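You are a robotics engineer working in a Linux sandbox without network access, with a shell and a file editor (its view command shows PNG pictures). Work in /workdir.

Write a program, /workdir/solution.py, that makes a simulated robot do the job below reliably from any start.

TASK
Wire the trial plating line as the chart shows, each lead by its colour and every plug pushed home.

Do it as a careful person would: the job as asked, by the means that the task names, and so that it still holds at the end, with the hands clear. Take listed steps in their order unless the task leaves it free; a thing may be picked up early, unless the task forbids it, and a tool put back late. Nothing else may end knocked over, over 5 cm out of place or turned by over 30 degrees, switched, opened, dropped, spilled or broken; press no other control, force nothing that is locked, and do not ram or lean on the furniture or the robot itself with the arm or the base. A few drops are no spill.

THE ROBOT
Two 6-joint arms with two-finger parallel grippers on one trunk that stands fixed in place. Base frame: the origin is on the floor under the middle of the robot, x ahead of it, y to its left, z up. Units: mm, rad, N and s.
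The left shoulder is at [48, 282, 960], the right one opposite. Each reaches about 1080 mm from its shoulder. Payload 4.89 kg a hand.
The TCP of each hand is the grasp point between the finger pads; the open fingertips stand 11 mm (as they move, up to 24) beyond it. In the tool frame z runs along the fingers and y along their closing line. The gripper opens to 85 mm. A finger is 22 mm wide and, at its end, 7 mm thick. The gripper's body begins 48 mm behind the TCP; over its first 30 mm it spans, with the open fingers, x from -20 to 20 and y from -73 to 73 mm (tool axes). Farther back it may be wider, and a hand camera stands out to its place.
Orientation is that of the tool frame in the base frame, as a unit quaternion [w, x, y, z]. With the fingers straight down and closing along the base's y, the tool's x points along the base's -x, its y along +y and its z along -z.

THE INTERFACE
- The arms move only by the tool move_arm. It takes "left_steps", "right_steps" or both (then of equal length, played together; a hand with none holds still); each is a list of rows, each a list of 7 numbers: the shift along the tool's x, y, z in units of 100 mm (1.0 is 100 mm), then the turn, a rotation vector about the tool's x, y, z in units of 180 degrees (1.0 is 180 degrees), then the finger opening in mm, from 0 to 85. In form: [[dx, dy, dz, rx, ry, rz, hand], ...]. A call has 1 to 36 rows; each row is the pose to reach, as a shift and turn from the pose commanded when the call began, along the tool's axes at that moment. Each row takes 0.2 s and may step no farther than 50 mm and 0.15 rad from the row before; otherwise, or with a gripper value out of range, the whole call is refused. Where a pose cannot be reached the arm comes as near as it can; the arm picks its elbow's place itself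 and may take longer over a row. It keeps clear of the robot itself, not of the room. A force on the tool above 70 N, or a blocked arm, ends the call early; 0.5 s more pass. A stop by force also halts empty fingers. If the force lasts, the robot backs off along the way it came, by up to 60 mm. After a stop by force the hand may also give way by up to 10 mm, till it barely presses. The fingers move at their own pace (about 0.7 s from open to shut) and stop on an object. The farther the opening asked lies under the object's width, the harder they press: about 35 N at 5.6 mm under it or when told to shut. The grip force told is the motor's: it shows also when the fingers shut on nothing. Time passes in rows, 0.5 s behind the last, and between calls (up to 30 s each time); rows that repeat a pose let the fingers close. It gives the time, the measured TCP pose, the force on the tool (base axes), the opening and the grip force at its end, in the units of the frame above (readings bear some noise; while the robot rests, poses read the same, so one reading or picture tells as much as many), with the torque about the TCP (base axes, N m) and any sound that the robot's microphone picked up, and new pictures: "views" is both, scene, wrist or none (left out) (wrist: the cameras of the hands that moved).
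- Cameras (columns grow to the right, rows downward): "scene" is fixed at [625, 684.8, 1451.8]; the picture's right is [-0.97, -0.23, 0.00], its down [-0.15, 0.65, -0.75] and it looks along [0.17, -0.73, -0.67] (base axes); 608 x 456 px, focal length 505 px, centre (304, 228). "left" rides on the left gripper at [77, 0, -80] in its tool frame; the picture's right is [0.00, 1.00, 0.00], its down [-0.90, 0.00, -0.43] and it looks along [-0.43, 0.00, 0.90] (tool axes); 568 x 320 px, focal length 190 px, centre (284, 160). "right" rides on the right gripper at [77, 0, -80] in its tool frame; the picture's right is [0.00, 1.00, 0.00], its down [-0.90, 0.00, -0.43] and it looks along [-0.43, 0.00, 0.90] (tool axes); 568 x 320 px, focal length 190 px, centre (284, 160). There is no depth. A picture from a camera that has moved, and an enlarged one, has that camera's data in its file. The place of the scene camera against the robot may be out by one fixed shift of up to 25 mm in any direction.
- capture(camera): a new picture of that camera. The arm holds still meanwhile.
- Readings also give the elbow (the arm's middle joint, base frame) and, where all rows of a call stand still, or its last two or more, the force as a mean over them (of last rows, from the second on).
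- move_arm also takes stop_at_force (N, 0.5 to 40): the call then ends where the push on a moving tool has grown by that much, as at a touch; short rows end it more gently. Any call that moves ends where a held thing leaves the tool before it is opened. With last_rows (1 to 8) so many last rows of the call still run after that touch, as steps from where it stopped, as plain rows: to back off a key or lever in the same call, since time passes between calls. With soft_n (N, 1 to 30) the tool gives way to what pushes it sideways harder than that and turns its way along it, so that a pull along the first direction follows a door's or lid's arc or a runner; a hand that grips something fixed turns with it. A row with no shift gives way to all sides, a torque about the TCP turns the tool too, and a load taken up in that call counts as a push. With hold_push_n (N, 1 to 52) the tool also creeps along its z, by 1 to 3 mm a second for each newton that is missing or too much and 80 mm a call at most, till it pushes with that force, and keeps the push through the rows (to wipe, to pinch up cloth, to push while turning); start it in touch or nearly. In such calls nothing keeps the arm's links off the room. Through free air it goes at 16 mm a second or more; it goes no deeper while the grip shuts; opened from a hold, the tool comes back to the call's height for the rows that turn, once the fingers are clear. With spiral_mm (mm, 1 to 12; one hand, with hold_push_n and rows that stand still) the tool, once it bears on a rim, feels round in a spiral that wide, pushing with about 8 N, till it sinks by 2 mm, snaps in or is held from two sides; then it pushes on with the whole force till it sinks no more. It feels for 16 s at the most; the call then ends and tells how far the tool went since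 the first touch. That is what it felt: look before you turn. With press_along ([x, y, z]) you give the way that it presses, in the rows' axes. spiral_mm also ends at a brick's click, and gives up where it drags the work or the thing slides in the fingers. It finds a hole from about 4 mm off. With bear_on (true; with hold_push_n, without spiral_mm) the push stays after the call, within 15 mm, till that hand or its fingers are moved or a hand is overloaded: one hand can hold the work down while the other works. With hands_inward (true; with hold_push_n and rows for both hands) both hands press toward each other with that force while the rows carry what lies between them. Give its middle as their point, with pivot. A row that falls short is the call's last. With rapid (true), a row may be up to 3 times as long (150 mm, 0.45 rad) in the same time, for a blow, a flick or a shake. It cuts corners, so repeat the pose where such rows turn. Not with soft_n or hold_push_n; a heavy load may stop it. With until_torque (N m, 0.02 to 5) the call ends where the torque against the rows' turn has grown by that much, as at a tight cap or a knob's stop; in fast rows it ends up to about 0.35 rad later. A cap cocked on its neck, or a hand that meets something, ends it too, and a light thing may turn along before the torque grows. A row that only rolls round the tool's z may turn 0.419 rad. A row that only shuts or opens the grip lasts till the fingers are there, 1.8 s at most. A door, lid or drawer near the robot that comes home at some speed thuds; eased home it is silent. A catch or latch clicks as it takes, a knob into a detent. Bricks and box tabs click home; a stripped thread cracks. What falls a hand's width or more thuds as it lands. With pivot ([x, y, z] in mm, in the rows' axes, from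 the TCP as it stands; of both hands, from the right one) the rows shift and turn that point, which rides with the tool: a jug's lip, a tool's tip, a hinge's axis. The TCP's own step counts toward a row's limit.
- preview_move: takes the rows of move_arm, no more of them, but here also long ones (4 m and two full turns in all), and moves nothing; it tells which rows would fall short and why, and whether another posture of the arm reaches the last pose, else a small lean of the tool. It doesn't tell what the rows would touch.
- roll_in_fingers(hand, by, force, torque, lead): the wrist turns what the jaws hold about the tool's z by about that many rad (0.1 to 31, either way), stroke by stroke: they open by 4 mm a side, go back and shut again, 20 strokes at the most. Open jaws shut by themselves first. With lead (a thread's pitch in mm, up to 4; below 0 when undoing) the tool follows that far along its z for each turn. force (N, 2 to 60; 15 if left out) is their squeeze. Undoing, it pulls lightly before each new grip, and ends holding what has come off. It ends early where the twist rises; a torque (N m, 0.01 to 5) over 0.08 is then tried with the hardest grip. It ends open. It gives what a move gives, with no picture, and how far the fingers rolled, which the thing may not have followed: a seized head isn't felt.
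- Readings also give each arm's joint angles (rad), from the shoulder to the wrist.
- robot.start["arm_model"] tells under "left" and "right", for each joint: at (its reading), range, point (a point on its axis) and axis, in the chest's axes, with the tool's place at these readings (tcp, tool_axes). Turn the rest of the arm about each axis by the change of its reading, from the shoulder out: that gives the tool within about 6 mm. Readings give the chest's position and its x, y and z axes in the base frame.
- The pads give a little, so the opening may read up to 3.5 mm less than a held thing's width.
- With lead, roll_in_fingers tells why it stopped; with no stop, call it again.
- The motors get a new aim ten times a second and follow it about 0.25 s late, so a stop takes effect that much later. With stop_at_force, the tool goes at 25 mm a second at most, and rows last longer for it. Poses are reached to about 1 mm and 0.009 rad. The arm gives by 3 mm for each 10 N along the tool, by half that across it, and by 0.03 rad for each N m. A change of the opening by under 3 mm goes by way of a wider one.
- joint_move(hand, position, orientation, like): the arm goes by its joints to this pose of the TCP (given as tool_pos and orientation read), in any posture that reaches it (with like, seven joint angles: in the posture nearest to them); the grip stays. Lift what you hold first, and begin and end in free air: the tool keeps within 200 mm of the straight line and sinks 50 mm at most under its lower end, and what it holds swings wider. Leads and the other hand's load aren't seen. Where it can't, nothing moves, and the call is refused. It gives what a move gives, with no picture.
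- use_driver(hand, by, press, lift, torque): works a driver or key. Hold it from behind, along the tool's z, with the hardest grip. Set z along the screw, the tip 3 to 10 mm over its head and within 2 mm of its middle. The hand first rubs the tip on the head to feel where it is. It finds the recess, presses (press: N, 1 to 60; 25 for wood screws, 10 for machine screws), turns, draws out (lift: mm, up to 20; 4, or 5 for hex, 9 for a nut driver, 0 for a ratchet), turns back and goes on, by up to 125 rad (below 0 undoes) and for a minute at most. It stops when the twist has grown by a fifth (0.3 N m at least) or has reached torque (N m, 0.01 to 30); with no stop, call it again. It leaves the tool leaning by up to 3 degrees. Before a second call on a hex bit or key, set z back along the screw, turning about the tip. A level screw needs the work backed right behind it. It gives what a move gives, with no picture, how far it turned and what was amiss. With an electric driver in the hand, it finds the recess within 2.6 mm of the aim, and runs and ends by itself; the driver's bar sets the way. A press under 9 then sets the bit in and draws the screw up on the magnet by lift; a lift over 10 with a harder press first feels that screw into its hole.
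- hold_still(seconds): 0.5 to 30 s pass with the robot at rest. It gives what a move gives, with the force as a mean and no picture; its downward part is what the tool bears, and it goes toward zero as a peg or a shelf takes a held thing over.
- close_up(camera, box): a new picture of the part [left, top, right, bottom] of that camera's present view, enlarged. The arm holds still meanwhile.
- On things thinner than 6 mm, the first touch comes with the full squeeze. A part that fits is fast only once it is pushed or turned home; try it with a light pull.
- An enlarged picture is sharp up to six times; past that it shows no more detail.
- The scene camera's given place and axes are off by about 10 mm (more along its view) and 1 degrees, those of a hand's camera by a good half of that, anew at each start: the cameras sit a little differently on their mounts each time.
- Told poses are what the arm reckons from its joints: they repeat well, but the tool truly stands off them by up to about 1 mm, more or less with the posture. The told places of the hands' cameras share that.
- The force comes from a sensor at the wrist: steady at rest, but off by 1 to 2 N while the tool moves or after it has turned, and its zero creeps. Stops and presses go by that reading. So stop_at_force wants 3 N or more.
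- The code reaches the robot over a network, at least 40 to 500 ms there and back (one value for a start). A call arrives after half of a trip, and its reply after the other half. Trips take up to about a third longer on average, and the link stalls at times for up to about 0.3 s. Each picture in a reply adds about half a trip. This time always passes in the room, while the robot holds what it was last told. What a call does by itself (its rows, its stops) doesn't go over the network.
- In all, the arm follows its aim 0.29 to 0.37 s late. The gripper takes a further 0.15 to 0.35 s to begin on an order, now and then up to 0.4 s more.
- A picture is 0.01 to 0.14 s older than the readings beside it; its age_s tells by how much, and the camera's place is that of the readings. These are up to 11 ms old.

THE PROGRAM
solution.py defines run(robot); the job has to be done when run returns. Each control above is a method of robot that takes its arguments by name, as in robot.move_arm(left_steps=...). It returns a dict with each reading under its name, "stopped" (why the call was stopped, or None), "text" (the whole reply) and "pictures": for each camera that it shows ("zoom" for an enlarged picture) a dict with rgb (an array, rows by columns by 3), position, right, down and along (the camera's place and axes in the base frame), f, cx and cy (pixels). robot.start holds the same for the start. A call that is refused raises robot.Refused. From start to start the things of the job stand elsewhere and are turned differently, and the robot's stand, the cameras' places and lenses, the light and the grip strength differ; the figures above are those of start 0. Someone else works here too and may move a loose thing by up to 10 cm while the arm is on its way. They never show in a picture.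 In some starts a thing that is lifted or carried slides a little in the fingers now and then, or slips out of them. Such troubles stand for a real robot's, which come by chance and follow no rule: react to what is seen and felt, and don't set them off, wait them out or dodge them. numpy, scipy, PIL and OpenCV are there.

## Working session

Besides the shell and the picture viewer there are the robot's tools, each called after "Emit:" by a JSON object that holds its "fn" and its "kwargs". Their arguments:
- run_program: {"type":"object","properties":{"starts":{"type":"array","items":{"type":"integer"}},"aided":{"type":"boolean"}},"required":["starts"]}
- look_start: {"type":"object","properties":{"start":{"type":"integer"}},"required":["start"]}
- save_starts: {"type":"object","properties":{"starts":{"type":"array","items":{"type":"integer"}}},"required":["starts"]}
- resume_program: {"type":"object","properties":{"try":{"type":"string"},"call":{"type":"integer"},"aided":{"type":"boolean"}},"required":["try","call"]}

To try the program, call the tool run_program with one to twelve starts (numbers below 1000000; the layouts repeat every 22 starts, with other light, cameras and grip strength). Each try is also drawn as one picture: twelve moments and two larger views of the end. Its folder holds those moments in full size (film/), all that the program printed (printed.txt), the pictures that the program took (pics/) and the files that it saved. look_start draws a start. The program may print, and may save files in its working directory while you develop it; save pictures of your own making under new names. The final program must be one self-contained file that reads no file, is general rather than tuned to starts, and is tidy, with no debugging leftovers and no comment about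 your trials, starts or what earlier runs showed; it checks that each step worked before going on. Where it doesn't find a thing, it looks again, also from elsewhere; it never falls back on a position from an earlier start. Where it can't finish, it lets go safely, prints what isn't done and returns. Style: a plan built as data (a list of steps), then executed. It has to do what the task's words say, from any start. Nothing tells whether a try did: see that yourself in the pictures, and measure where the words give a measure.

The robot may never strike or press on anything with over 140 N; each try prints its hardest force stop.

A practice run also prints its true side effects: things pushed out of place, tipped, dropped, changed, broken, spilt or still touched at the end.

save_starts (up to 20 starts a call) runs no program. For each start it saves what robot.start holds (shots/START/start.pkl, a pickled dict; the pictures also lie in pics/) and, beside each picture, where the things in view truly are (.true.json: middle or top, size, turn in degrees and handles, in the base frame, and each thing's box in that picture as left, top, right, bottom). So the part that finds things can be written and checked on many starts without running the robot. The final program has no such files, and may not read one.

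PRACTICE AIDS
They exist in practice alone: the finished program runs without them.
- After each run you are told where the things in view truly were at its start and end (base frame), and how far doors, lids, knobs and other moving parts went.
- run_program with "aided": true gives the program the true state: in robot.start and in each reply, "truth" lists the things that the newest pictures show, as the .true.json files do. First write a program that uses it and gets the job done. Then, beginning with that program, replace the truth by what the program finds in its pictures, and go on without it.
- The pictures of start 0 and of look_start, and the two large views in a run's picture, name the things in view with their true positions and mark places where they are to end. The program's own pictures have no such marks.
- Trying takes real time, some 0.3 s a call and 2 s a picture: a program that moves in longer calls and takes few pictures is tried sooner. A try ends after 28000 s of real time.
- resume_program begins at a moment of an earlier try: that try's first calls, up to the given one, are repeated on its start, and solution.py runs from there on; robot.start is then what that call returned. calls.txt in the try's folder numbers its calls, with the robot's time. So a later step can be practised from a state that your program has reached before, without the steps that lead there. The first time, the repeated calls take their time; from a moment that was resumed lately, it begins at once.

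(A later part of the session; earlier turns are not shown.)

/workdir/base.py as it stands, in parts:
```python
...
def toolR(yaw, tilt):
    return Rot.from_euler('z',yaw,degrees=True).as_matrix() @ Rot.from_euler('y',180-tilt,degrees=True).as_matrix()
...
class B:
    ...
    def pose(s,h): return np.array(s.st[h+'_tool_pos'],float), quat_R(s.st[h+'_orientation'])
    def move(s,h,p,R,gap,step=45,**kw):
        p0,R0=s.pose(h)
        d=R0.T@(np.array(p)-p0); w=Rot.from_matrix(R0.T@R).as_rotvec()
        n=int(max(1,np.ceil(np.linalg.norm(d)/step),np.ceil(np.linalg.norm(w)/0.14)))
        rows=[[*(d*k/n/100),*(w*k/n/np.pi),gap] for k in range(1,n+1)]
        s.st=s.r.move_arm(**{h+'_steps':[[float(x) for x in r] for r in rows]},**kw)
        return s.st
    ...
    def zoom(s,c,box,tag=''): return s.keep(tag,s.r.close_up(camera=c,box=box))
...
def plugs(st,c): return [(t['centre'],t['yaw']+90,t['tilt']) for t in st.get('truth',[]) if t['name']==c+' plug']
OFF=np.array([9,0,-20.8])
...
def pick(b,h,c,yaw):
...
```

View /workdir/v/a.png

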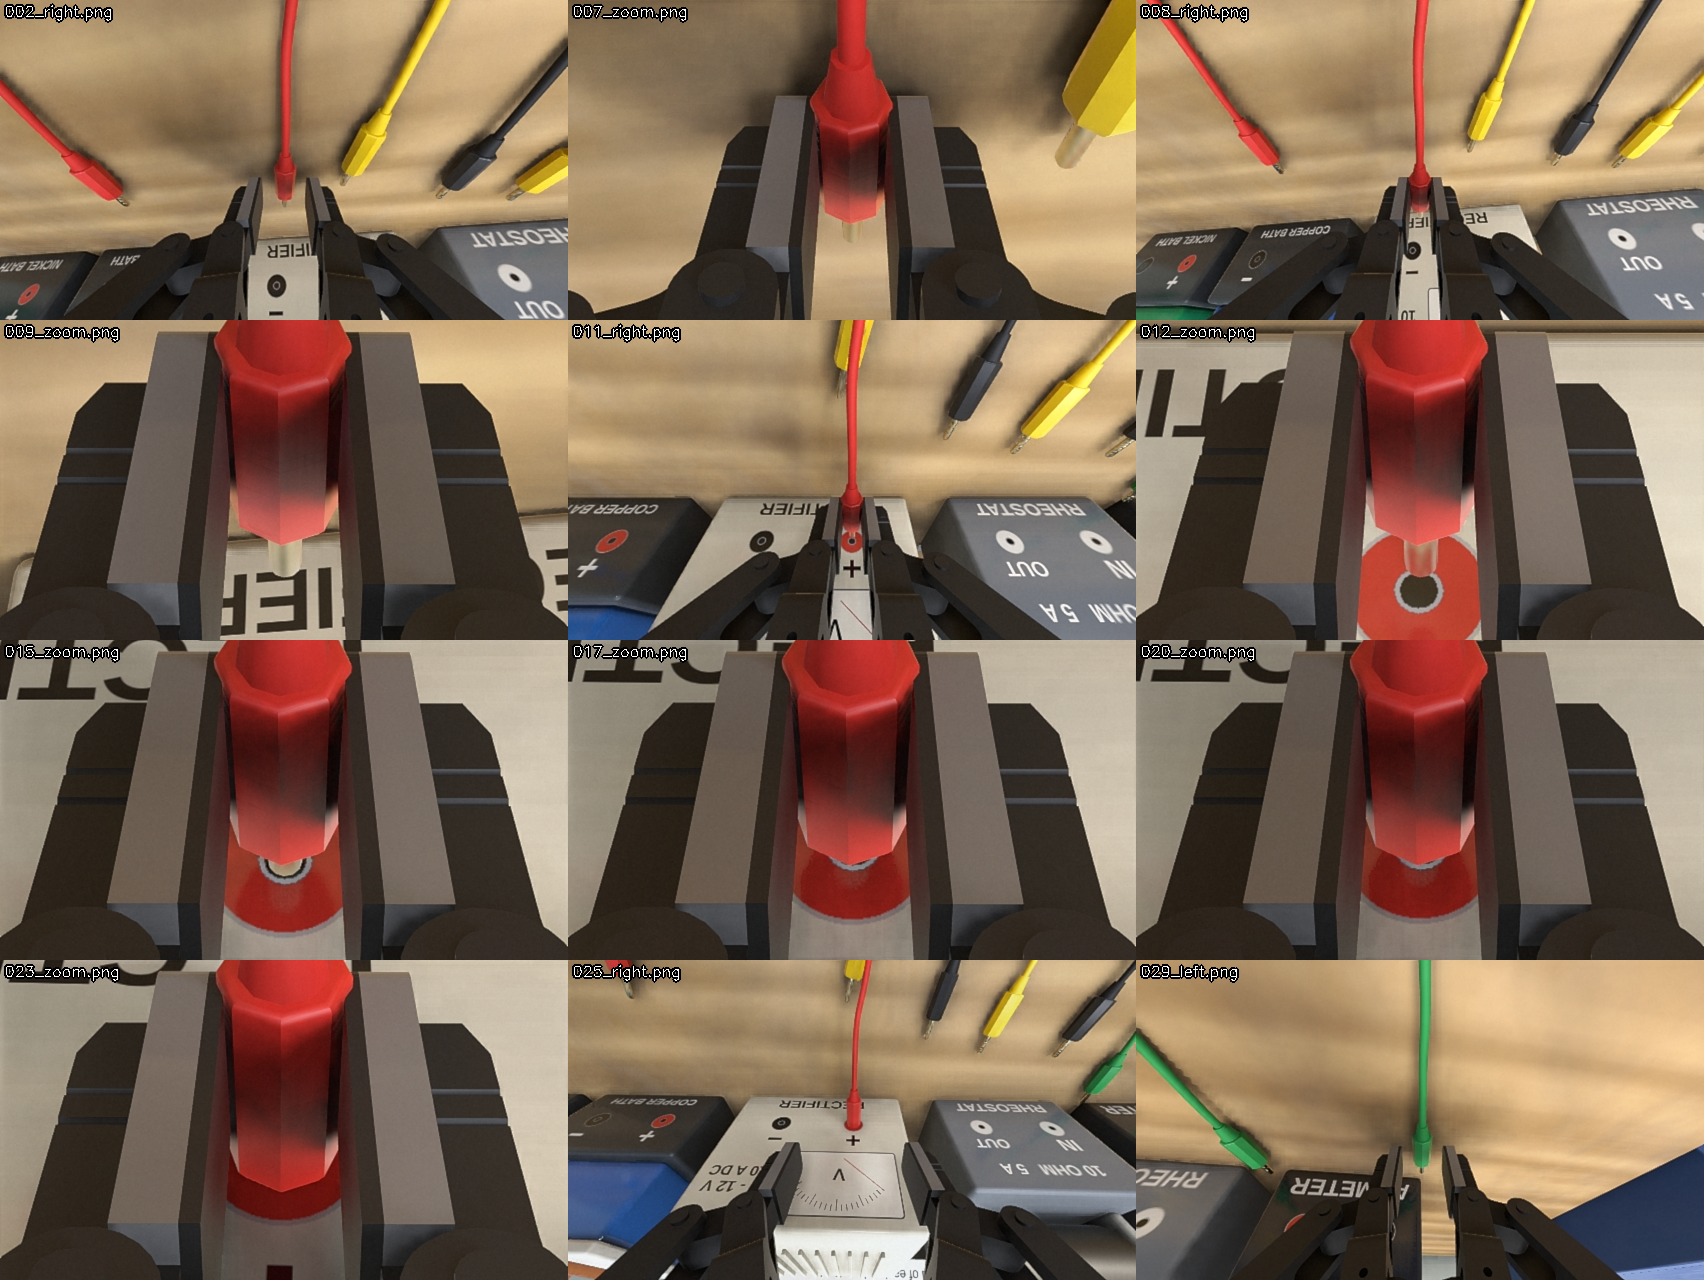

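View /workdir/v/b.png

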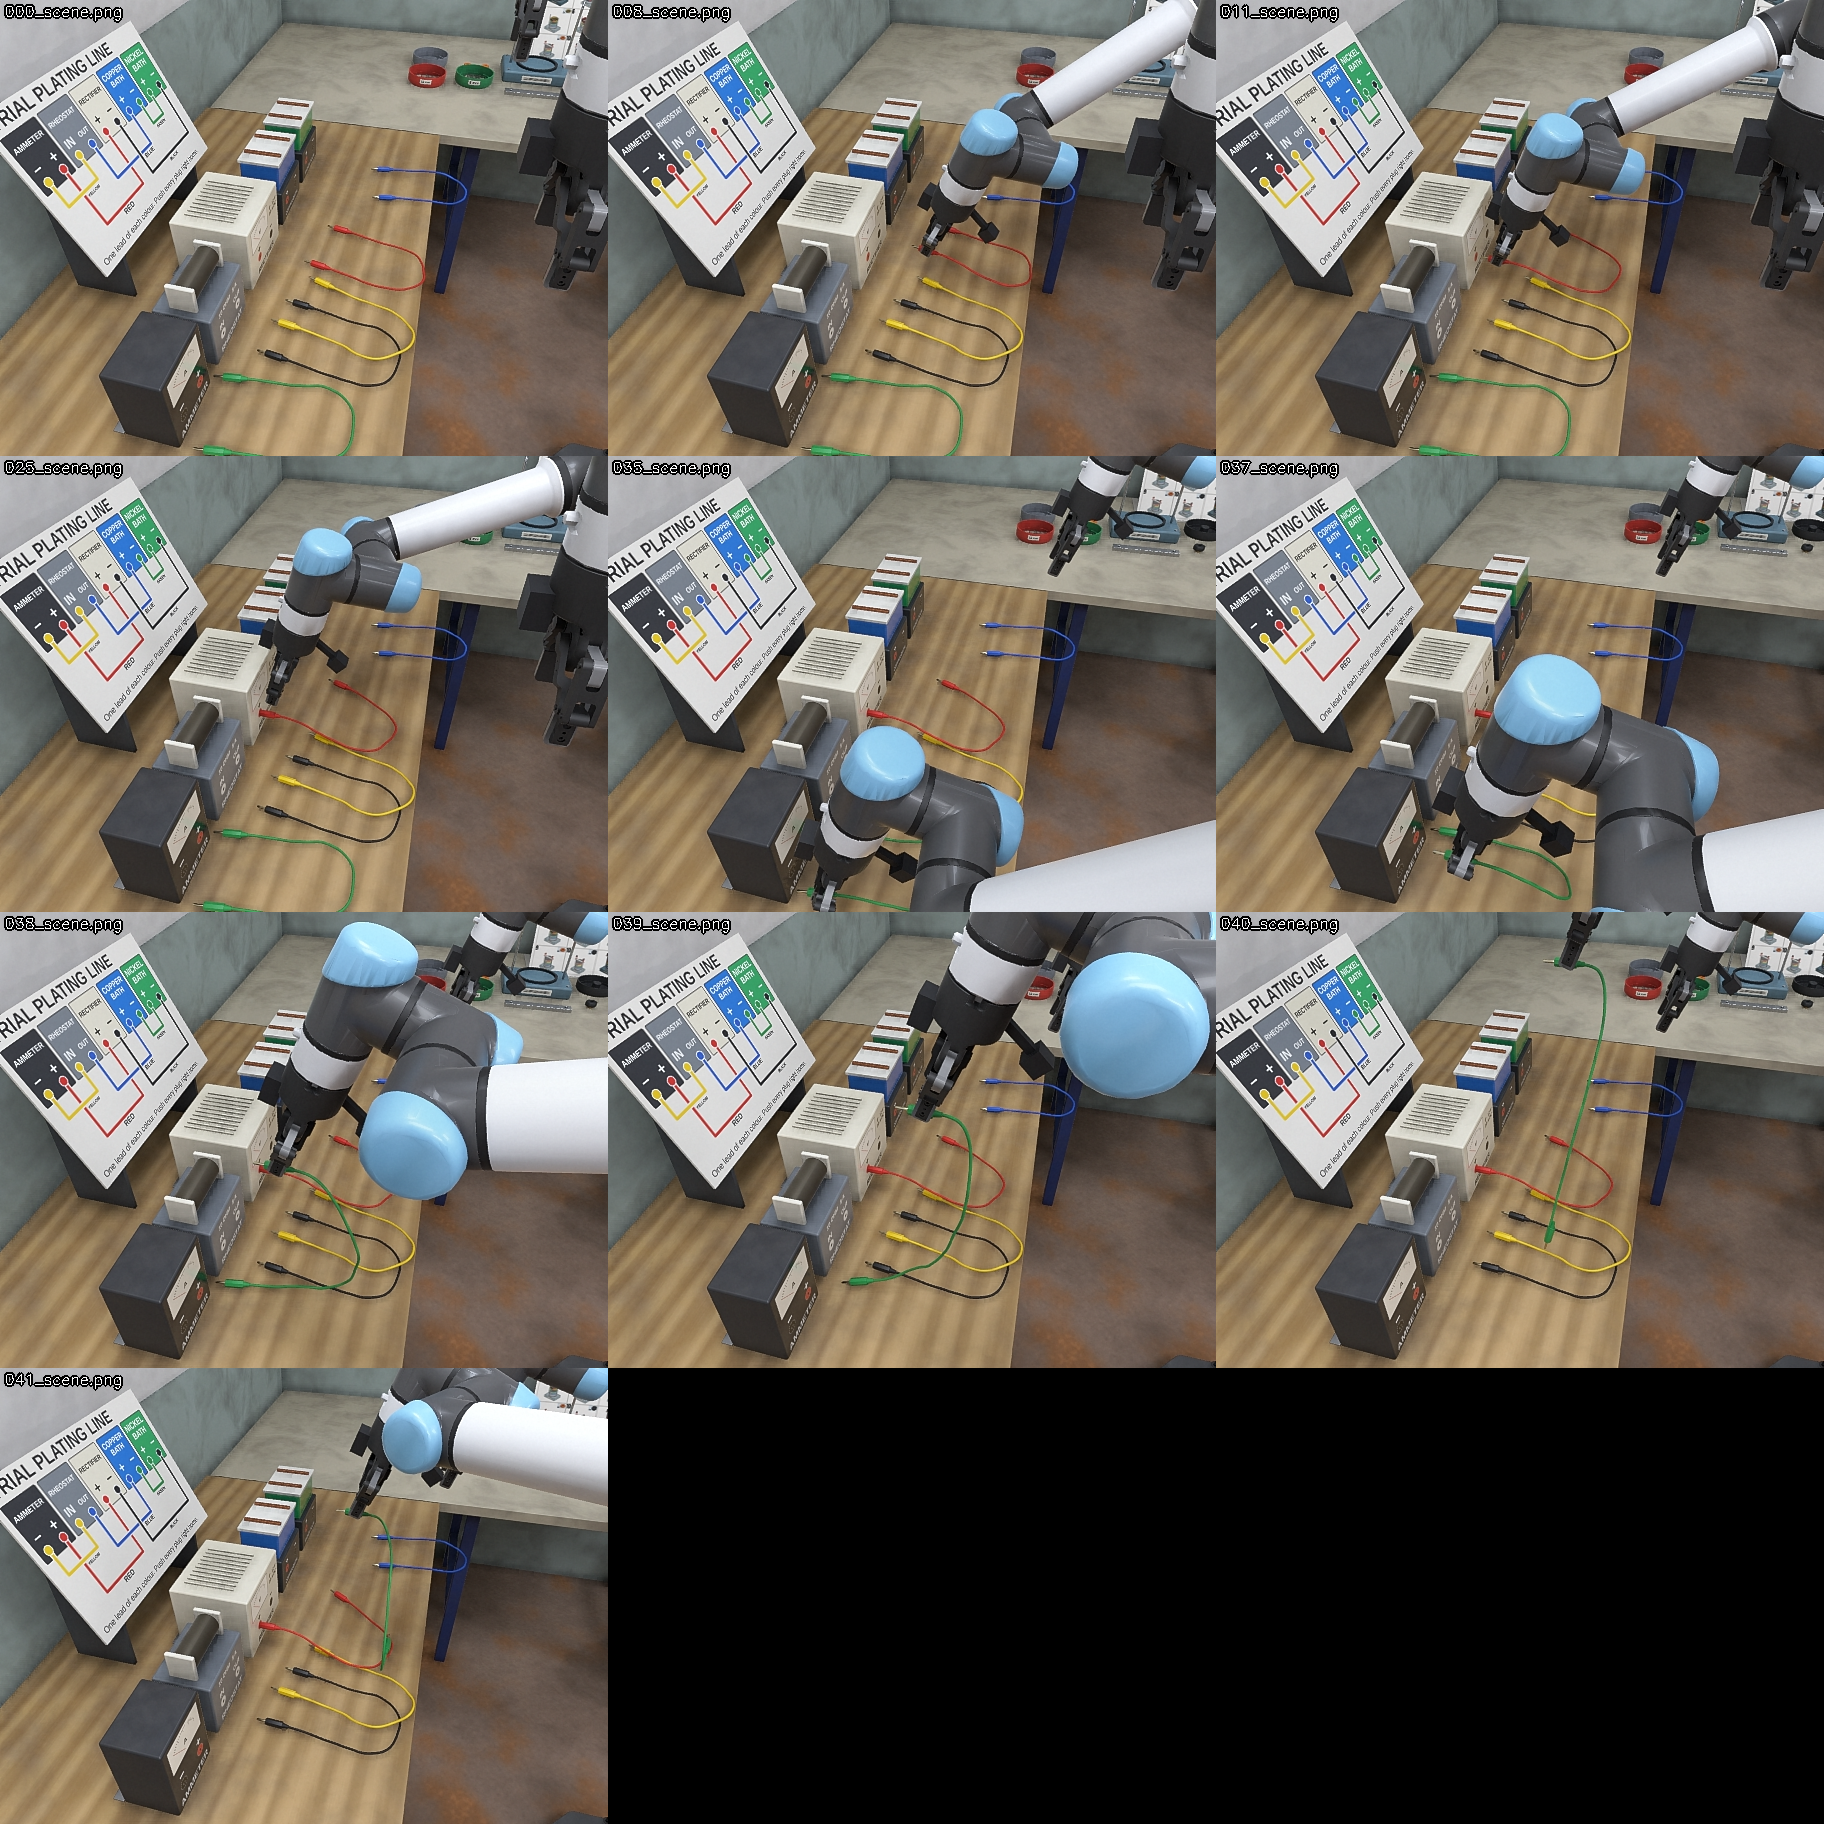

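```bash
cd /workdir; cat >> base.py <<'EOF'
def show(b,h,tag=''):
    s=b.st; print(tag,s['clock'],s[h+'_tool_pos'],s[h+'_ft_force'],s[h+'_finger_gap'],(s['stopped'] or '').split(':')[-1][:60],{k[:24]:v for k,v in s.items() if not k.startswith(('left','right','chest','stopped')) and k not in('text','pictures','truth','stopped','clock')})
EOF
cat base.py > solution.py; cat >> solution.py <<'EOF'
def run(robot):
    b=B(robot); h='right'
    f=robot.start['pictures']['scene']['f']
    pick(b,h,[803,-49],-10)
    S=np.array([905,-4.8,784.7])
    for dy,dz,yaw,pitch in ((1.5,0,0,0),(0,2.5,0,0),(0,-3.5,0,0),(3.5,0,0,0),(0,0,0,5),(0,0,5,0),(0,0,0,10)):
        print('====',dy,dz,yaw,pitch)
        R=toolR(yaw,20+pitch); tip=toolR(0,20).T@(OFF+[31,0,0])
        b.move(h,S+[-14,dy,dz]-R@tip,R,0,step=15)
        b.move(h,S+[-4,dy,dz]-R@tip,R,0,step=5); show(b,h,'front')
        print(plugs(b.zoom(h,[220,156,348,228]),'red')[0])
        b.move(h,S+[8,dy,dz]-R@tip,R,0,step=1.5,stop_at_force=4); show(b,h,'in')
        b.st=robot.move_arm(right_steps=[[0,0,0,0,0,0,0]]*2,hold_push_n=20,spiral_mm=5,press_along=list(R.T@[1,0,0])); show(b,h,'spiral')
        print(plugs(b.zoom(h,[220,156,348,228]),'red')[0])
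        p,R=b.pose(h)
        for k in range(3):
            b.st=robot.move_arm(right_steps=[[*(R.T@[-1,0,0]/100),0,0,0,0]]*3); show(b,h,'pull')
        b.move(h,p-[30,0,0],R,0,step=3,stop_at_force=25); show(b,h,'out')
        if b.st['stopped']: break
EOF
```

```text
(no output)
```

Emit:
{"fn": "run_program", "kwargs": {"starts": [0], "aided": true}}

```text
start 0: the program ran to its end; ended at 168 s after 78 calls; force stops 0; side effects: red lead a is still touched; picture: runs/006_start0/film.png
truly, at the start (base frame, mm): red lead middle [669.0, -86.0, 743.0]; red plug middle [803.0, -49.0, 746.0], turned -100.0 degrees; red plug middle [782.0, -167.0, 746.0], turned -100.0 degrees; yellow lead middle [680.0, 81.0, 744.0]; yellow plug middle [821.0, 110.0, 746.0], turned -97.0 degrees; yellow plug middle [784.0, -4.0, 746.0], turned -107.0 degrees; blue lead middle [592.0, -386.0, 738.0]; blue plug middle [704.0, -305.0, 746.0], turned -80.0 degrees; blue plug middle [726.0, -421.0, 746.0], turned -80.0 degrees; green lead middle [743.0, 277.0, 743.0]; green plug middle [858.0, 355.0, 746.0], turned -81.0 degrees; green plug middle [876.0, 236.0, 746.0], turned -81.0 degrees; black lead middle [692.0, 133.0, 743.0]; black plug middle [824.0, 178.0, 746.0], turned -97.0 degrees; black plug middle [810.0, 59.0, 746.0], turned -97.0 degrees
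truly, at the end (base frame, mm): red lead middle [706.0, -46.0, 749.0]; red plug middle [854.0, -6.0, 781.0], turned -89.0 degrees; red plug middle [784.0, -172.0, 747.0], turned -123.0 degrees; yellow lead middle [680.0, 82.0, 744.0]; yellow plug middle [821.0, 110.0, 746.0], turned -97.0 degrees; yellow plug middle [784.0, -4.0, 747.0], turned -107.0 degrees; blue lead middle [592.0, -386.0, 738.0]; blue plug middle [704.0, -305.0, 746.0], turned -80.0 degrees; blue plug middle [726.0, -421.0, 746.0], turned -80.0 degrees; green lead middle [743.0, 277.0, 743.0]; green plug middle [858.0, 355.0, 746.0], turned -81.0 degrees; green plug middle [876.0, 236.0, 746.0], turned -81.0 degrees; black lead middle [692.0, 133.0, 743.0]; black plug middle [824.0, 178.0, 746.0], turned -97.0 degrees; black plug middle [810.0, 59.0, 746.0], turned -97.0 degrees
 the force on the tool changed by as much as was asked; the  {}
spiral 90.2 [884.5, -4.3, 805.7] [-1.9, -0.7, -0.2] 12.7  it sank and bears again, or is held from two sides; the com {'the right tool went sinc': [18.3, -3.1, -0.2], 'heard': 'snap'}
([893.0, -5.0, 785.0], -1.0, 90)
pull 92.5 [884.4, -4.3, 805.6] [3.5, 1.1, -0.8] 12.7  {}
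pull 94.1 [884.4, -4.3, 805.7] [3.2, 1.0, -1.0] 12.7  {}
pull 95.7 [884.3, -4.3, 805.6] [6.8, 0.3, -0.8] 12.7  {}
out 98.7 [851.9, -4.1, 805.0] [0.3, 0.1, -0.2] 12.7  {'heard': 'pop'}
==== 0 0 0 5
front 101.8 [859.8, -4.7, 801.2] [0.7, -0.2, -0.1] 12.7  {}
([872.0, -5.0, 783.0], 0.0, 103)
in 104.7 [864.9, -5.5, 802.0] [-1.1, 0.2, 0.0] 12.7  the force on the tool changed by as much as was asked; the  {}
spiral 115.5 [882.9, -3.8, 806.6] [-1.4, 0.2, -0.3] 12.7  it sank and bears again, or is held from two sides; the com {'the right tool went sinc': [17.9, 1.5, 4.2], 'heard': 'snap'}
([893.0, -5.0, 786.0], 0.0, 88)
pull 117.7 [882.9, -3.9, 806.6] [2.5, 1.1, -0.9] 12.7  {}
pull 119.3 [882.9, -3.9, 806.6] [2.2, 1.1, -1.2] 12.7  {}
pull 121.0 [882.8, -3.8, 806.5] [5.5, 0.6, -1.3] 12.7  {}
out 123.9 [850.3, -3.2, 806.8] [0.5, -0.3, -0.1] 12.7  {'heard': 'pop'}
==== 0 0 5 0
front 126.7 [861.2, -8.5, 805.3] [-0.2, -0.1, 0.4] 12.7  {}
([872.0, -8.0, 785.0], 5.0, 90)
in 130.2 [872.2, -8.2, 805.6] [2.0, 1.2, 0.1] 12.7  the force on the tool changed by as much as was asked; the  {}
spiral 133.8 [878.6, -7.1, 807.1] [-1.6, 0.6, -0.2] 12.7  it sank and bears again, or is held from two sides; the com {'the right tool went sinc': [5.5, 0.8, 1.8]}
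([888.0, -7.0, 786.0], 5.0, 87)
pull 136.0 [878.5, -7.1, 807.0] [2.5, 1.6, -1.2] 12.7  {}
pull 137.7 [878.4, -7.2, 806.9] [5.2, 2.3, -1.7] 12.7  {}
pull 139.3 [878.3, -7.1, 806.9] [8.8, 1.1, -1.9] 12.7  {}
out 142.3 [846.3, -7.3, 807.4] [0.3, 0.0, -0.1] 12.7  {}
==== 0 0 0 10
front 145.3 [857.7, -4.5, 797.9] [0.1, -0.5, -0.9] 12.7  {}
([872.0, -5.0, 780.0], -2.0, 101)
in 148.7 [866.7, -4.5, 797.6] [0.5, 0.3, -0.2] 12.7  the force on the tool changed by as much as was asked; the  {}
spiral 159.4 [873.9, -5.9, 800.2] [-0.8, 1.2, 2.9] 12.7  it sank and bears again, or is held from two sides; the com {'the right tool went sinc': [6.4, -1.6, 1.9]}
([887.0, -6.0, 781.0], 1.0, 99)
pull 161.7 [873.9, -5.9, 800.2] [-0.3, 0.8, 2.9] 12.7  {}
pull 163.3 [873.8, -6.0, 800.1] [3.1, 2.1, 2.3] 12.7  {}
pull 164.9 [873.6, -6.0, 800.1] [6.7, 3.1, 2.0] 12.7  {}
out 167.9 [841.5, -6.3, 799.3] [0.6, 0.1, -0.2] 12.7  {}
```

```bash
cd /workdir; cat runs/006_start0/printed.txt | cut -c1-220
```

```text
above 4.7 [790.7, -47.0, 776.1] [0.7, -0.6, -1.0] 26.5  {}
touch 7.9 [791.4, -46.8, 765.3] [0.2, 0.1, 0.3] 26.5  the force on the tool changed by as much as was asked; the  {}
up 9.1 [791.5, -46.6, 766.7] [-0.2, -0.4, -0.1] 26.5  {}
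shut 11.1 [791.5, -46.6, 766.6] [0.1, 0.1, -0.2] 12.7  {}
lifted 13.4 [790.7, -47.0, 806.4] [0.1, 0.0, -1.3] 12.7  {}
==== 1.5 0 0 0
front 18.0 [861.3, -3.8, 806.1] [-0.4, 0.3, -0.4] 12.7  {}
([873.0, -4.0, 786.0], 0.0, 90)
in 20.9 [866.8, -4.2, 805.2] [-0.2, -1.2, 0.1] 12.7  the force on the tool changed by as much as was asked; the  {}
spiral 25.2 [882.8, -4.3, 805.5] [-1.1, -0.8, -0.2] 12.7  it sank and bears again, or is held from two sides; the com {'the right tool went sinc': [15.9, -0.8, 0.4], 'heard': 'snap'}
([893.0, -5.0, 785.0], 0.0, 90)
pull 27.5 [882.7, -4.4, 805.4] [3.4, 1.3, 0.0] 12.7  {}
pull 29.1 [882.6, -4.3, 805.3] [6.5, 0.3, -0.5] 12.7  {}
pull 30.7 [882.0, -4.4, 805.2] [7.8, 1.0, -1.4] 12.7  {}
out 33.7 [850.6, -4.2, 806.4] [0.1, 0.0, 0.4] 12.7  {'heard': 'pop'}
==== 0 2.5 0 0
front 36.6 [860.8, -4.7, 807.4] [-0.2, -0.4, 0.1] 12.7  {}
([873.0, -5.0, 788.0], 0.0, 93)
in 39.4 [865.6, -4.7, 807.0] [-1.0, 0.4, -0.4] 12.7  the force on the tool changed by as much as was asked; the  {}
spiral 48.4 [883.3, -4.6, 805.1] [-2.6, 0.6, -0.4] 12.7  it sank and bears again, or is held from two sides; the com {'the right tool went sinc': [17.0, -0.3, -1.7], 'heard': 'snap'}
([893.0, -5.0, 785.0], 0.0, 90)
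pull 50.6 [883.2, -4.6, 805.0] [2.9, 1.7, -0.8] 12.7  {}
pull 52.3 [883.1, -4.6, 804.9] [6.8, 1.0, -0.8] 12.7  {}
pull 53.9 [881.9, -4.6, 805.2] [7.5, 1.8, -0.5] 12.7  {}
out 56.9 [851.5, -4.6, 805.4] [0.4, 0.0, -0.2] 12.7  {'heard': 'pop'}
==== 0 -3.5 0 0
front 59.7 [861.3, -4.9, 801.9] [0.4, -0.7, -0.5] 12.7  {}
([873.0, -5.0, 782.0], 0.0, 95)
in 63.0 [870.8, -4.8, 802.7] [0.9, 0.2, 0.0] 12.7  the force on the tool changed by as much as was asked; the  {}
spiral 67.3 [883.5, -4.6, 805.3] [-1.2, 0.4, 0.8] 12.7  it sank and bears again, or is held from two sides; the com {'the right tool went sinc': [11.9, 0.3, 2.5], 'heard': 'snap'}
([893.0, -5.0, 785.0], 0.0, 91)
pull 69.7 [883.5, -4.7, 805.2] [2.4, 1.5, -0.7] 12.7  {}
pull 71.2 [883.5, -4.7, 805.2] [2.1, 1.4, -0.8] 12.7  {}
pull 72.9 [883.4, -4.6, 805.2] [5.7, 0.6, -2.0] 12.7  {}
out 75.9 [851.6, -4.3, 805.3] [0.4, -0.3, -0.1] 12.7  {'heard': 'pop'}
==== 3.5 0 0 0
front 78.8 [860.7, -1.7, 805.3] [-0.2, -0.1, -0.1] 12.7  {}
([872.0, -2.0, 786.0], 0.0, 96)
in 81.8 [865.7, -1.1, 805.6] [-0.6, 0.0, -0.7] 12.7  the force on the tool changed by as much as was asked; the  {}
spiral 90.2 [884.5, -4.3, 805.7] [-1.9, -0.7, -0.2] 12.7  it sank and bears again, or is held from two sides; the com {'the right tool went sinc': [18.3, -3.1, -0.2], 'heard': 'snap'}
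([893.0, -5.0, 785.0], -1.0, 90)
pull 92.5 [884.4, -4.3, 805.6] [3.5, 1.1, -0.8] 12.7  {}
pull 94.1 [884.4, -4.3, 805.7] [3.2, 1.0, -1.0] 12.7  {}
pull 95.7 [884.3, -4.3, 805.6] [6.8, 0.3, -0.8] 12.7  {}
out 98.7 [851.9, -4.1, 805.0] [0.3, 0.1, -0.2] 12.7  {'heard': 'pop'}
==== 0 0 0 5
front 101.8 [859.8, -4.7, 801.2] [0.7, -0.2, -0.1] 12.7  {}
([872.0, -5.0, 783.0], 0.0, 103)
in 104.7 [864.9, -5.5, 802.0] [-1.1, 0.2, 0.0] 12.7  the force on the tool changed by as much as was asked; the  {}
spiral 115.5 [882.9, -3.8, 806.6] [-1.4, 0.2, -0.3] 12.7  it sank and bears again, or is held from two sides; the com {'the right tool went sinc': [17.9, 1.5, 4.2], 'heard': 'snap'}
([893.0, -5.0, 786.0], 0.0, 88)
pull 117.7 [882.9, -3.9, 806.6] [2.5, 1.1, -0.9] 12.7  {}
pull 119.3 [882.9, -3.9, 806.6] [2.2, 1.1, -1.2] 12.7  {}
pull 121.0 [882.8, -3.8, 806.5] [5.5, 0.6, -1.3] 12.7  {}
out 123.9 [850.3, -3.2, 806.8] [0.5, -0.3, -0.1] 12.7  {'heard': 'pop'}
==== 0 0 5 0
front 126.7 [861.2, -8.5, 805.3] [-0.2, -0.1, 0.4] 12.7  {}
([872.0, -8.0, 785.0], 5.0, 90)
in 130.2 [872.2, -8.2, 805.6] [2.0, 1.2, 0.1] 12.7  the force on the tool changed by as much as was asked; the  {}
spiral 133.8 [878.6, -7.1, 807.1] [-1.6, 0.6, -0.2] 12.7  it sank and bears again, or is held from two sides; the com {'the right tool went sinc': [5.5, 0.8, 1.8]}
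([888.0, -7.0, 786.0], 5.0, 87)
pull 136.0 [878.5, -7.1, 807.0] [2.5, 1.6, -1.2] 12.7  {}
pull 137.7 [878.4, -7.2, 806.9] [5.2, 2.3, -1.7] 12.7  {}
pull 139.3 [878.3, -7.1, 806.9] [8.8, 1.1, -1.9] 12.7  {}
out 142.3 [846.3, -7.3, 807.4] [0.3, 0.0, -0.1] 12.7  {}
==== 0 0 0 10
front 145.3 [857.7, -4.5, 797.9] [0.1, -0.5, -0.9] 12.7  {}
([872.0, -5.0, 780.0], -2.0, 101)
in 148.7 [866.7, -4.5, 797.6] [0.5, 0.3, -0.2] 12.7  the force on the tool changed by as much as was asked; the  {}
spiral 159.4 [873.9, -5.9, 800.2] [-0.8, 1.2, 2.9] 12.7  it sank and bears again, or is held from two sides; the com {'the right tool went sinc': [6.4, -1.6, 1.9]}
([887.0, -6.0, 781.0], 1.0, 99)
pull 161.7 [873.9, -5.9, 800.2] [-0.3, 0.8, 2.9] 12.7  {}
pull 163.3 [873.8, -6.0, 800.1] [3.1, 2.1, 2.3] 12.7  {}
pull 164.9 [873.6, -6.0, 800.1] [6.7, 3.1, 2.0] 12.7  {}
out 167.9 [841.5, -6.3, 799.3] [0.6, 0.1, -0.2] 12.7  {}
```

```bash
cd /workdir; mkdir -p src; cat > src/10_head.py <<'EOF'
"""Wire the trial plating line as its chart shows.

The hand cameras are calibrated, the row of sockets is found and the chart is read. From these
a plan of steps is built, one for each plug, and executed. A plug is found, picked up, measured
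in the fingers, lined up with its socket and pushed till it snaps home.

Lengths are in mm, angles in degrees. Once the sockets are found, places are in the bench frame:
x points into the instruments' fronts (0 on them), y to the left, z up from the bench top.
"""
import itertools
from dataclasses import dataclass, field, replace

import cv2
import numpy as np
from scipy.optimize import least_squares
from scipy.spatial.transform import Rotation

cv2.setNumThreads(1)

SIDE = {"left": 1, "right": -1}
OTHER = {"left": "right", "right": "left"}
COLOURS = ("red", "yellow", "green", "blue", "black")
X, Y, Z = np.eye(3)

# A plug along its axis, from the middle of its body, and the lead that joins two plugs.
PIN_TIP, BODY_HALF, CONE_END = 31.0, 15.0, -25.0
BODY_RADIUS, CABLE_RADIUS = 6.5, 2.0
LEAD_LENGTH = 470.0
# The sockets.
SOCKET_COUNT, SOCKET_HEIGHT, RING_RADIUS, HOLE_RADIUS = 10, 45.0, 10.0, 2.7
# The hand. It leans back by TILT, so that its body stays clear of the instruments.
CAMERA_IN_TOOL = np.array([77.0, 0.0, -80.0])
CAMERA_AXIS = np.array([-0.43, 0.0, 0.903])
TILT = 20.0
WIDE, SHUT = 85.0, 0.0


class Trouble(Exception):
    """A step did not work."""


# ------------------------------------------------------------------------------------ geometry

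def turn(axis, degrees):
    return Rotation.from_rotvec(np.radians(degrees) * np.asarray(axis, float)).as_matrix()


def heading(yaw):
    return np.array([np.cos(np.radians(yaw)), np.sin(np.radians(yaw)), 0.0])


def wrap(degrees):
    return (degrees + 180.0) % 360.0 - 180.0


def norm(vectors):
    return np.linalg.norm(vectors, axis=-1)


def unit(vectors):
    return vectors / np.maximum(norm(vectors), 1e-9)[..., None]


def tool_axes(yaw, tilt):
    """Fingers down and swung toward the heading by tilt, the camera behind them."""
    return turn(Z, yaw) @ turn(Y, 180.0 - tilt)


def camera_at(place, axes):
    """The tool pose that has its camera at this place."""
    return np.asarray(place, float) - axes @ CAMERA_IN_TOOL, axes


def looking_at(target, distance, yaw, tilt, spin=0.0):
    """The tool pose whose camera looks at the target from this far."""
    axes = tool_axes(yaw, tilt) @ turn(CAMERA_AXIS, spin)
    return camera_at(target - distance * (axes @ CAMERA_AXIS), axes)


def grid(origin, down, across, rows, columns):
    """The points of a plane, as the pixels of a picture of it."""
    return (np.asarray(origin, np.float32)
            + np.arange(rows, dtype=np.float32)[:, None, None] * np.asarray(down, np.float32)
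            + np.arange(columns, dtype=np.float32)[None, :, None] * np.asarray(across, np.float32))


def sample(image, pixels):
    pixels = np.ascontiguousarray(pixels, np.float32)
    return cv2.remap(image, pixels, None, cv2.INTER_LINEAR, borderMode=cv2.BORDER_REPLICATE)


@dataclass
class View:
    """A picture with its camera; the columns of axes are its right, down and along."""
    hand: str
    rgb: np.ndarray
    place: np.ndarray
    axes: np.ndarray
    f: float
    centre: np.ndarray

    def pixels(self, points):
        local = (points - self.place) @ self.axes
        return self.centre + self.f * local[..., :2] / np.maximum(local[..., 2:], 1.0)

    def rays(self, pixels):
        flat = (pixels - self.centre) / self.f
        return unit(np.concatenate([flat, np.ones_like(flat[..., :1])], -1) @ self.axes.T)

    def shows(self, pixels):
        return ((pixels >= 0) & (pixels <= np.array(self.rgb.shape[1::-1]) - 1)).all(-1)

    def corrected(self, mount):
        """With the camera's mounting error (a shift and a turn in its own axes) taken out."""
        return replace(self, place=self.place + self.axes @ mount[:3],
                       axes=self.axes @ turn(mount[3:], 1.0))


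EOF
cat > src/20_rig.py <<'EOF'
# ----------------------------------------------------------------------------------- the robot

class Rig:
    """Moves the arms and takes pictures, in the bench frame."""

    def __init__(self, robot):
        self.robot = robot
        self.state = robot.start
        self.origin, self.axes = np.zeros(3), np.eye(3)
        self.mount = {hand: np.zeros(6) for hand in SIDE}
        self.opening = {hand: WIDE for hand in SIDE}
        self.lens = {hand: robot.start["pictures"][hand] for hand in SIDE}

    def pose(self, hand):
        w, x, y, z = self.state[hand + "_orientation"]
        return (self.axes.T @ (self.state[hand + "_tool_pos"] - self.origin),
                self.axes.T @ Rotation.from_quat([x, y, z, w]).as_matrix())

    def gap(self, hand):
        return self.state[hand + "_finger_gap"]

    def force(self, hand):
        return self.axes.T @ self.state[hand + "_ft_force"]

    def heard(self, sound):
        return sound in str(self.state.get("heard", ""))

    def play(self, rows, **options):
        self.state = self.robot.move_arm(
            **{hand + "_steps": np.array(steps, float).tolist() for hand, steps in rows.items()},
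            **options)
        return self.state["stopped"]

    def move(self, ways, step=45.0, **options):
        """Takes each hand through its list of poses. Gives why it was stopped, or None."""
        paths = {}
        for hand, way in ways.items():
            paths[hand] = path = []
            for (start, start_axes), (end, end_axes) in zip([self.pose(hand), *way], way):
                swing = np.degrees(Rotation.from_matrix(end_axes @ start_axes.T).as_rotvec())
                count = int(np.ceil(max(norm(end - start) / step, norm(swing) / 7.5, 1)))
                path += [(start + share * (end - start), turn(swing, share) @ start_axes)
                         for share in np.arange(1, count + 1) / count]
        length = max(map(len, paths.values()))
        for part in np.array_split(np.arange(length), -(-length // 36)):
            rows = {}
            for hand, path in paths.items():
                here, axes = self.pose(hand)
                rows[hand] = [[*(axes.T @ (place - here) / 100.0),
                               *(Rotation.from_matrix(axes.T @ aim).as_rotvec() / np.pi),
                               self.opening[hand]]
                              for place, aim in (path[min(k, len(path) - 1)] for k in part)]
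            if self.play(rows, **options):
                break
        return self.state["stopped"]

    def go(self, ways, step=45.0):
        """A move that nothing should stop."""
        stopped = self.move(ways, step)
        if stopped:
            raise Trouble(stopped)

    def grip(self, hand, opening):
        self.opening[hand] = opening
        self.play({hand: [[0, 0, 0, 0, 0, 0, opening]]})

    def picture(self, hand, box=None):
        """A picture from a hand's camera, or the enlarged part of it within the box."""
        if box is None:
            shot = self.robot.capture(camera=hand)["pictures"][hand]
        else:
            shot = self.robot.close_up(camera=hand, box=[int(v) for v in box])["pictures"]["zoom"]
        axes = Rotation.from_matrix(np.c_[shot["right"], shot["down"], shot["along"]]).as_matrix()
        view = View(hand, np.asarray(shot["rgb"], np.uint8),
                    self.axes.T @ (shot["position"] - self.origin), self.axes.T @ axes,
                    shot["f"], np.array([shot["cx"], shot["cy"]]) - 0.5)
        return view.corrected(self.mount[hand])

    def picture_of(self, hand, points):
        """An enlarged picture that just holds these points."""
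        place, axes = self.pose(hand)
        lens = self.lens[hand]
        camera = View(hand, lens["rgb"], place + axes @ CAMERA_IN_TOOL,
                      axes @ np.c_[Y, np.cross(CAMERA_AXIS, Y), CAMERA_AXIS],
                      lens["f"], np.array([lens["cx"], lens["cy"]])).corrected(self.mount[hand])
        whole = np.array(camera.rgb.shape[1::-1])
        pixels = np.clip(camera.pixels(np.asarray(points, float)), 0, whole)
        size = whole * np.clip((np.ptp(pixels, axis=0) / whole).max(), 1 / 6, 1)
        corner = np.clip((pixels.min(0) + pixels.max(0) - size) / 2, 0, whole - size)
        return self.picture(hand, np.round([*corner, *(corner + size)]))


EOF
cat src/10_head.py src/20_rig.py > solution.py; cat >> solution.py <<'EOF'
import pickle
def box(c,r): return np.array(c)+np.array(list(itertools.product((-1,1),repeat=3)))*r
def run(robot):
    rig=Rig(robot); F=open('log.pkl','wb')
    def keep(tag,v): pickle.dump((tag,vars(v),rig.pose(v.hand)),F); F.flush()
    T=[t for t in robot.start['truth'] if 'plug' in t['name']]
    pickle.dump(('truth',T,None),F)
    for k,(y,d,yaw,tilt,spin) in enumerate(((220,450,0,10,0),(150,340,-35,15,0),(330,340,25,15,0),(220,340,0,15,40),(220,340,0,15,-40),(200,320,0,-5,0),(200,240,0,38,0),(60,280,-35,38,0))):
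        rig.go({h:[looking_at(np.array([900,s*y,785]),d,s*yaw,tilt,s*spin)] for h,s in SIDE.items()})
        for h in SIDE:
            keep(f'cal {k}',rig.picture(h)); keep(f'cal {k}',rig.picture(h,[142,60,426,220]))
    rig.go({'left':[camera_at([620,400,1150],tool_axes(0,0))],'right':[camera_at([640,-40,1150],tool_axes(0,66))]})
    keep('chart',rig.picture('right')); keep('chart',rig.picture('right',[120,10,448,195]))
    for ys in ((390,-180),(105,-465)):
        rig.go({h:[camera_at([730,y,1190],tool_axes(0,-8))] for h,y in zip(SIDE,ys)})
        for h,y in zip(SIDE,ys):
            print(rig.pose(h)[0]-camera_at([730,y,1190],tool_axes(0,-8))[0])
            for x in (630,850): keep('survey',rig.picture_of(h,box([x,y,745],[120,150,0])))
    T=[t for t in robot.capture(camera='scene')['truth'] if 'plug' in t['name']]
    pickle.dump(('truth',T,None),F)
    T.sort(key=lambda t:t['centre'][1])
    for h,ts in (('left',T[::-1][1:6:2]),('right',T[1:4:2])):
        for t in ts:
            c=np.array(t['centre']); yaw=t['yaw']+90
            rig.opening[h]=WIDE
            rig.go({h:[camera_at([c[0]-90,c[1],1010],tool_axes(0,10))]})
            keep('top '+t['name'],rig.picture_of(h,box(c,[60,60,0])))
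            rig.opening[h]=26
            rig.go({h:[(c+turn(Z,yaw)@[-12,0,21+45],tool_axes(yaw,20))]})
            keep('hover '+t['name'],rig.picture_of(h,box(c,[35,35,0])))
            pickle.dump(('truth',[t for t in robot.capture(camera=h)['truth'] if 'plug' in t['name']],None),F)
            rig.go({h:[(c+[-30,0,160],tool_axes(yaw,20))]})
        rig.go({h:[(np.array([550,400*SIDE[h],1050]),tool_axes(0,20))]})
EOF
```

```text
(no output)
```

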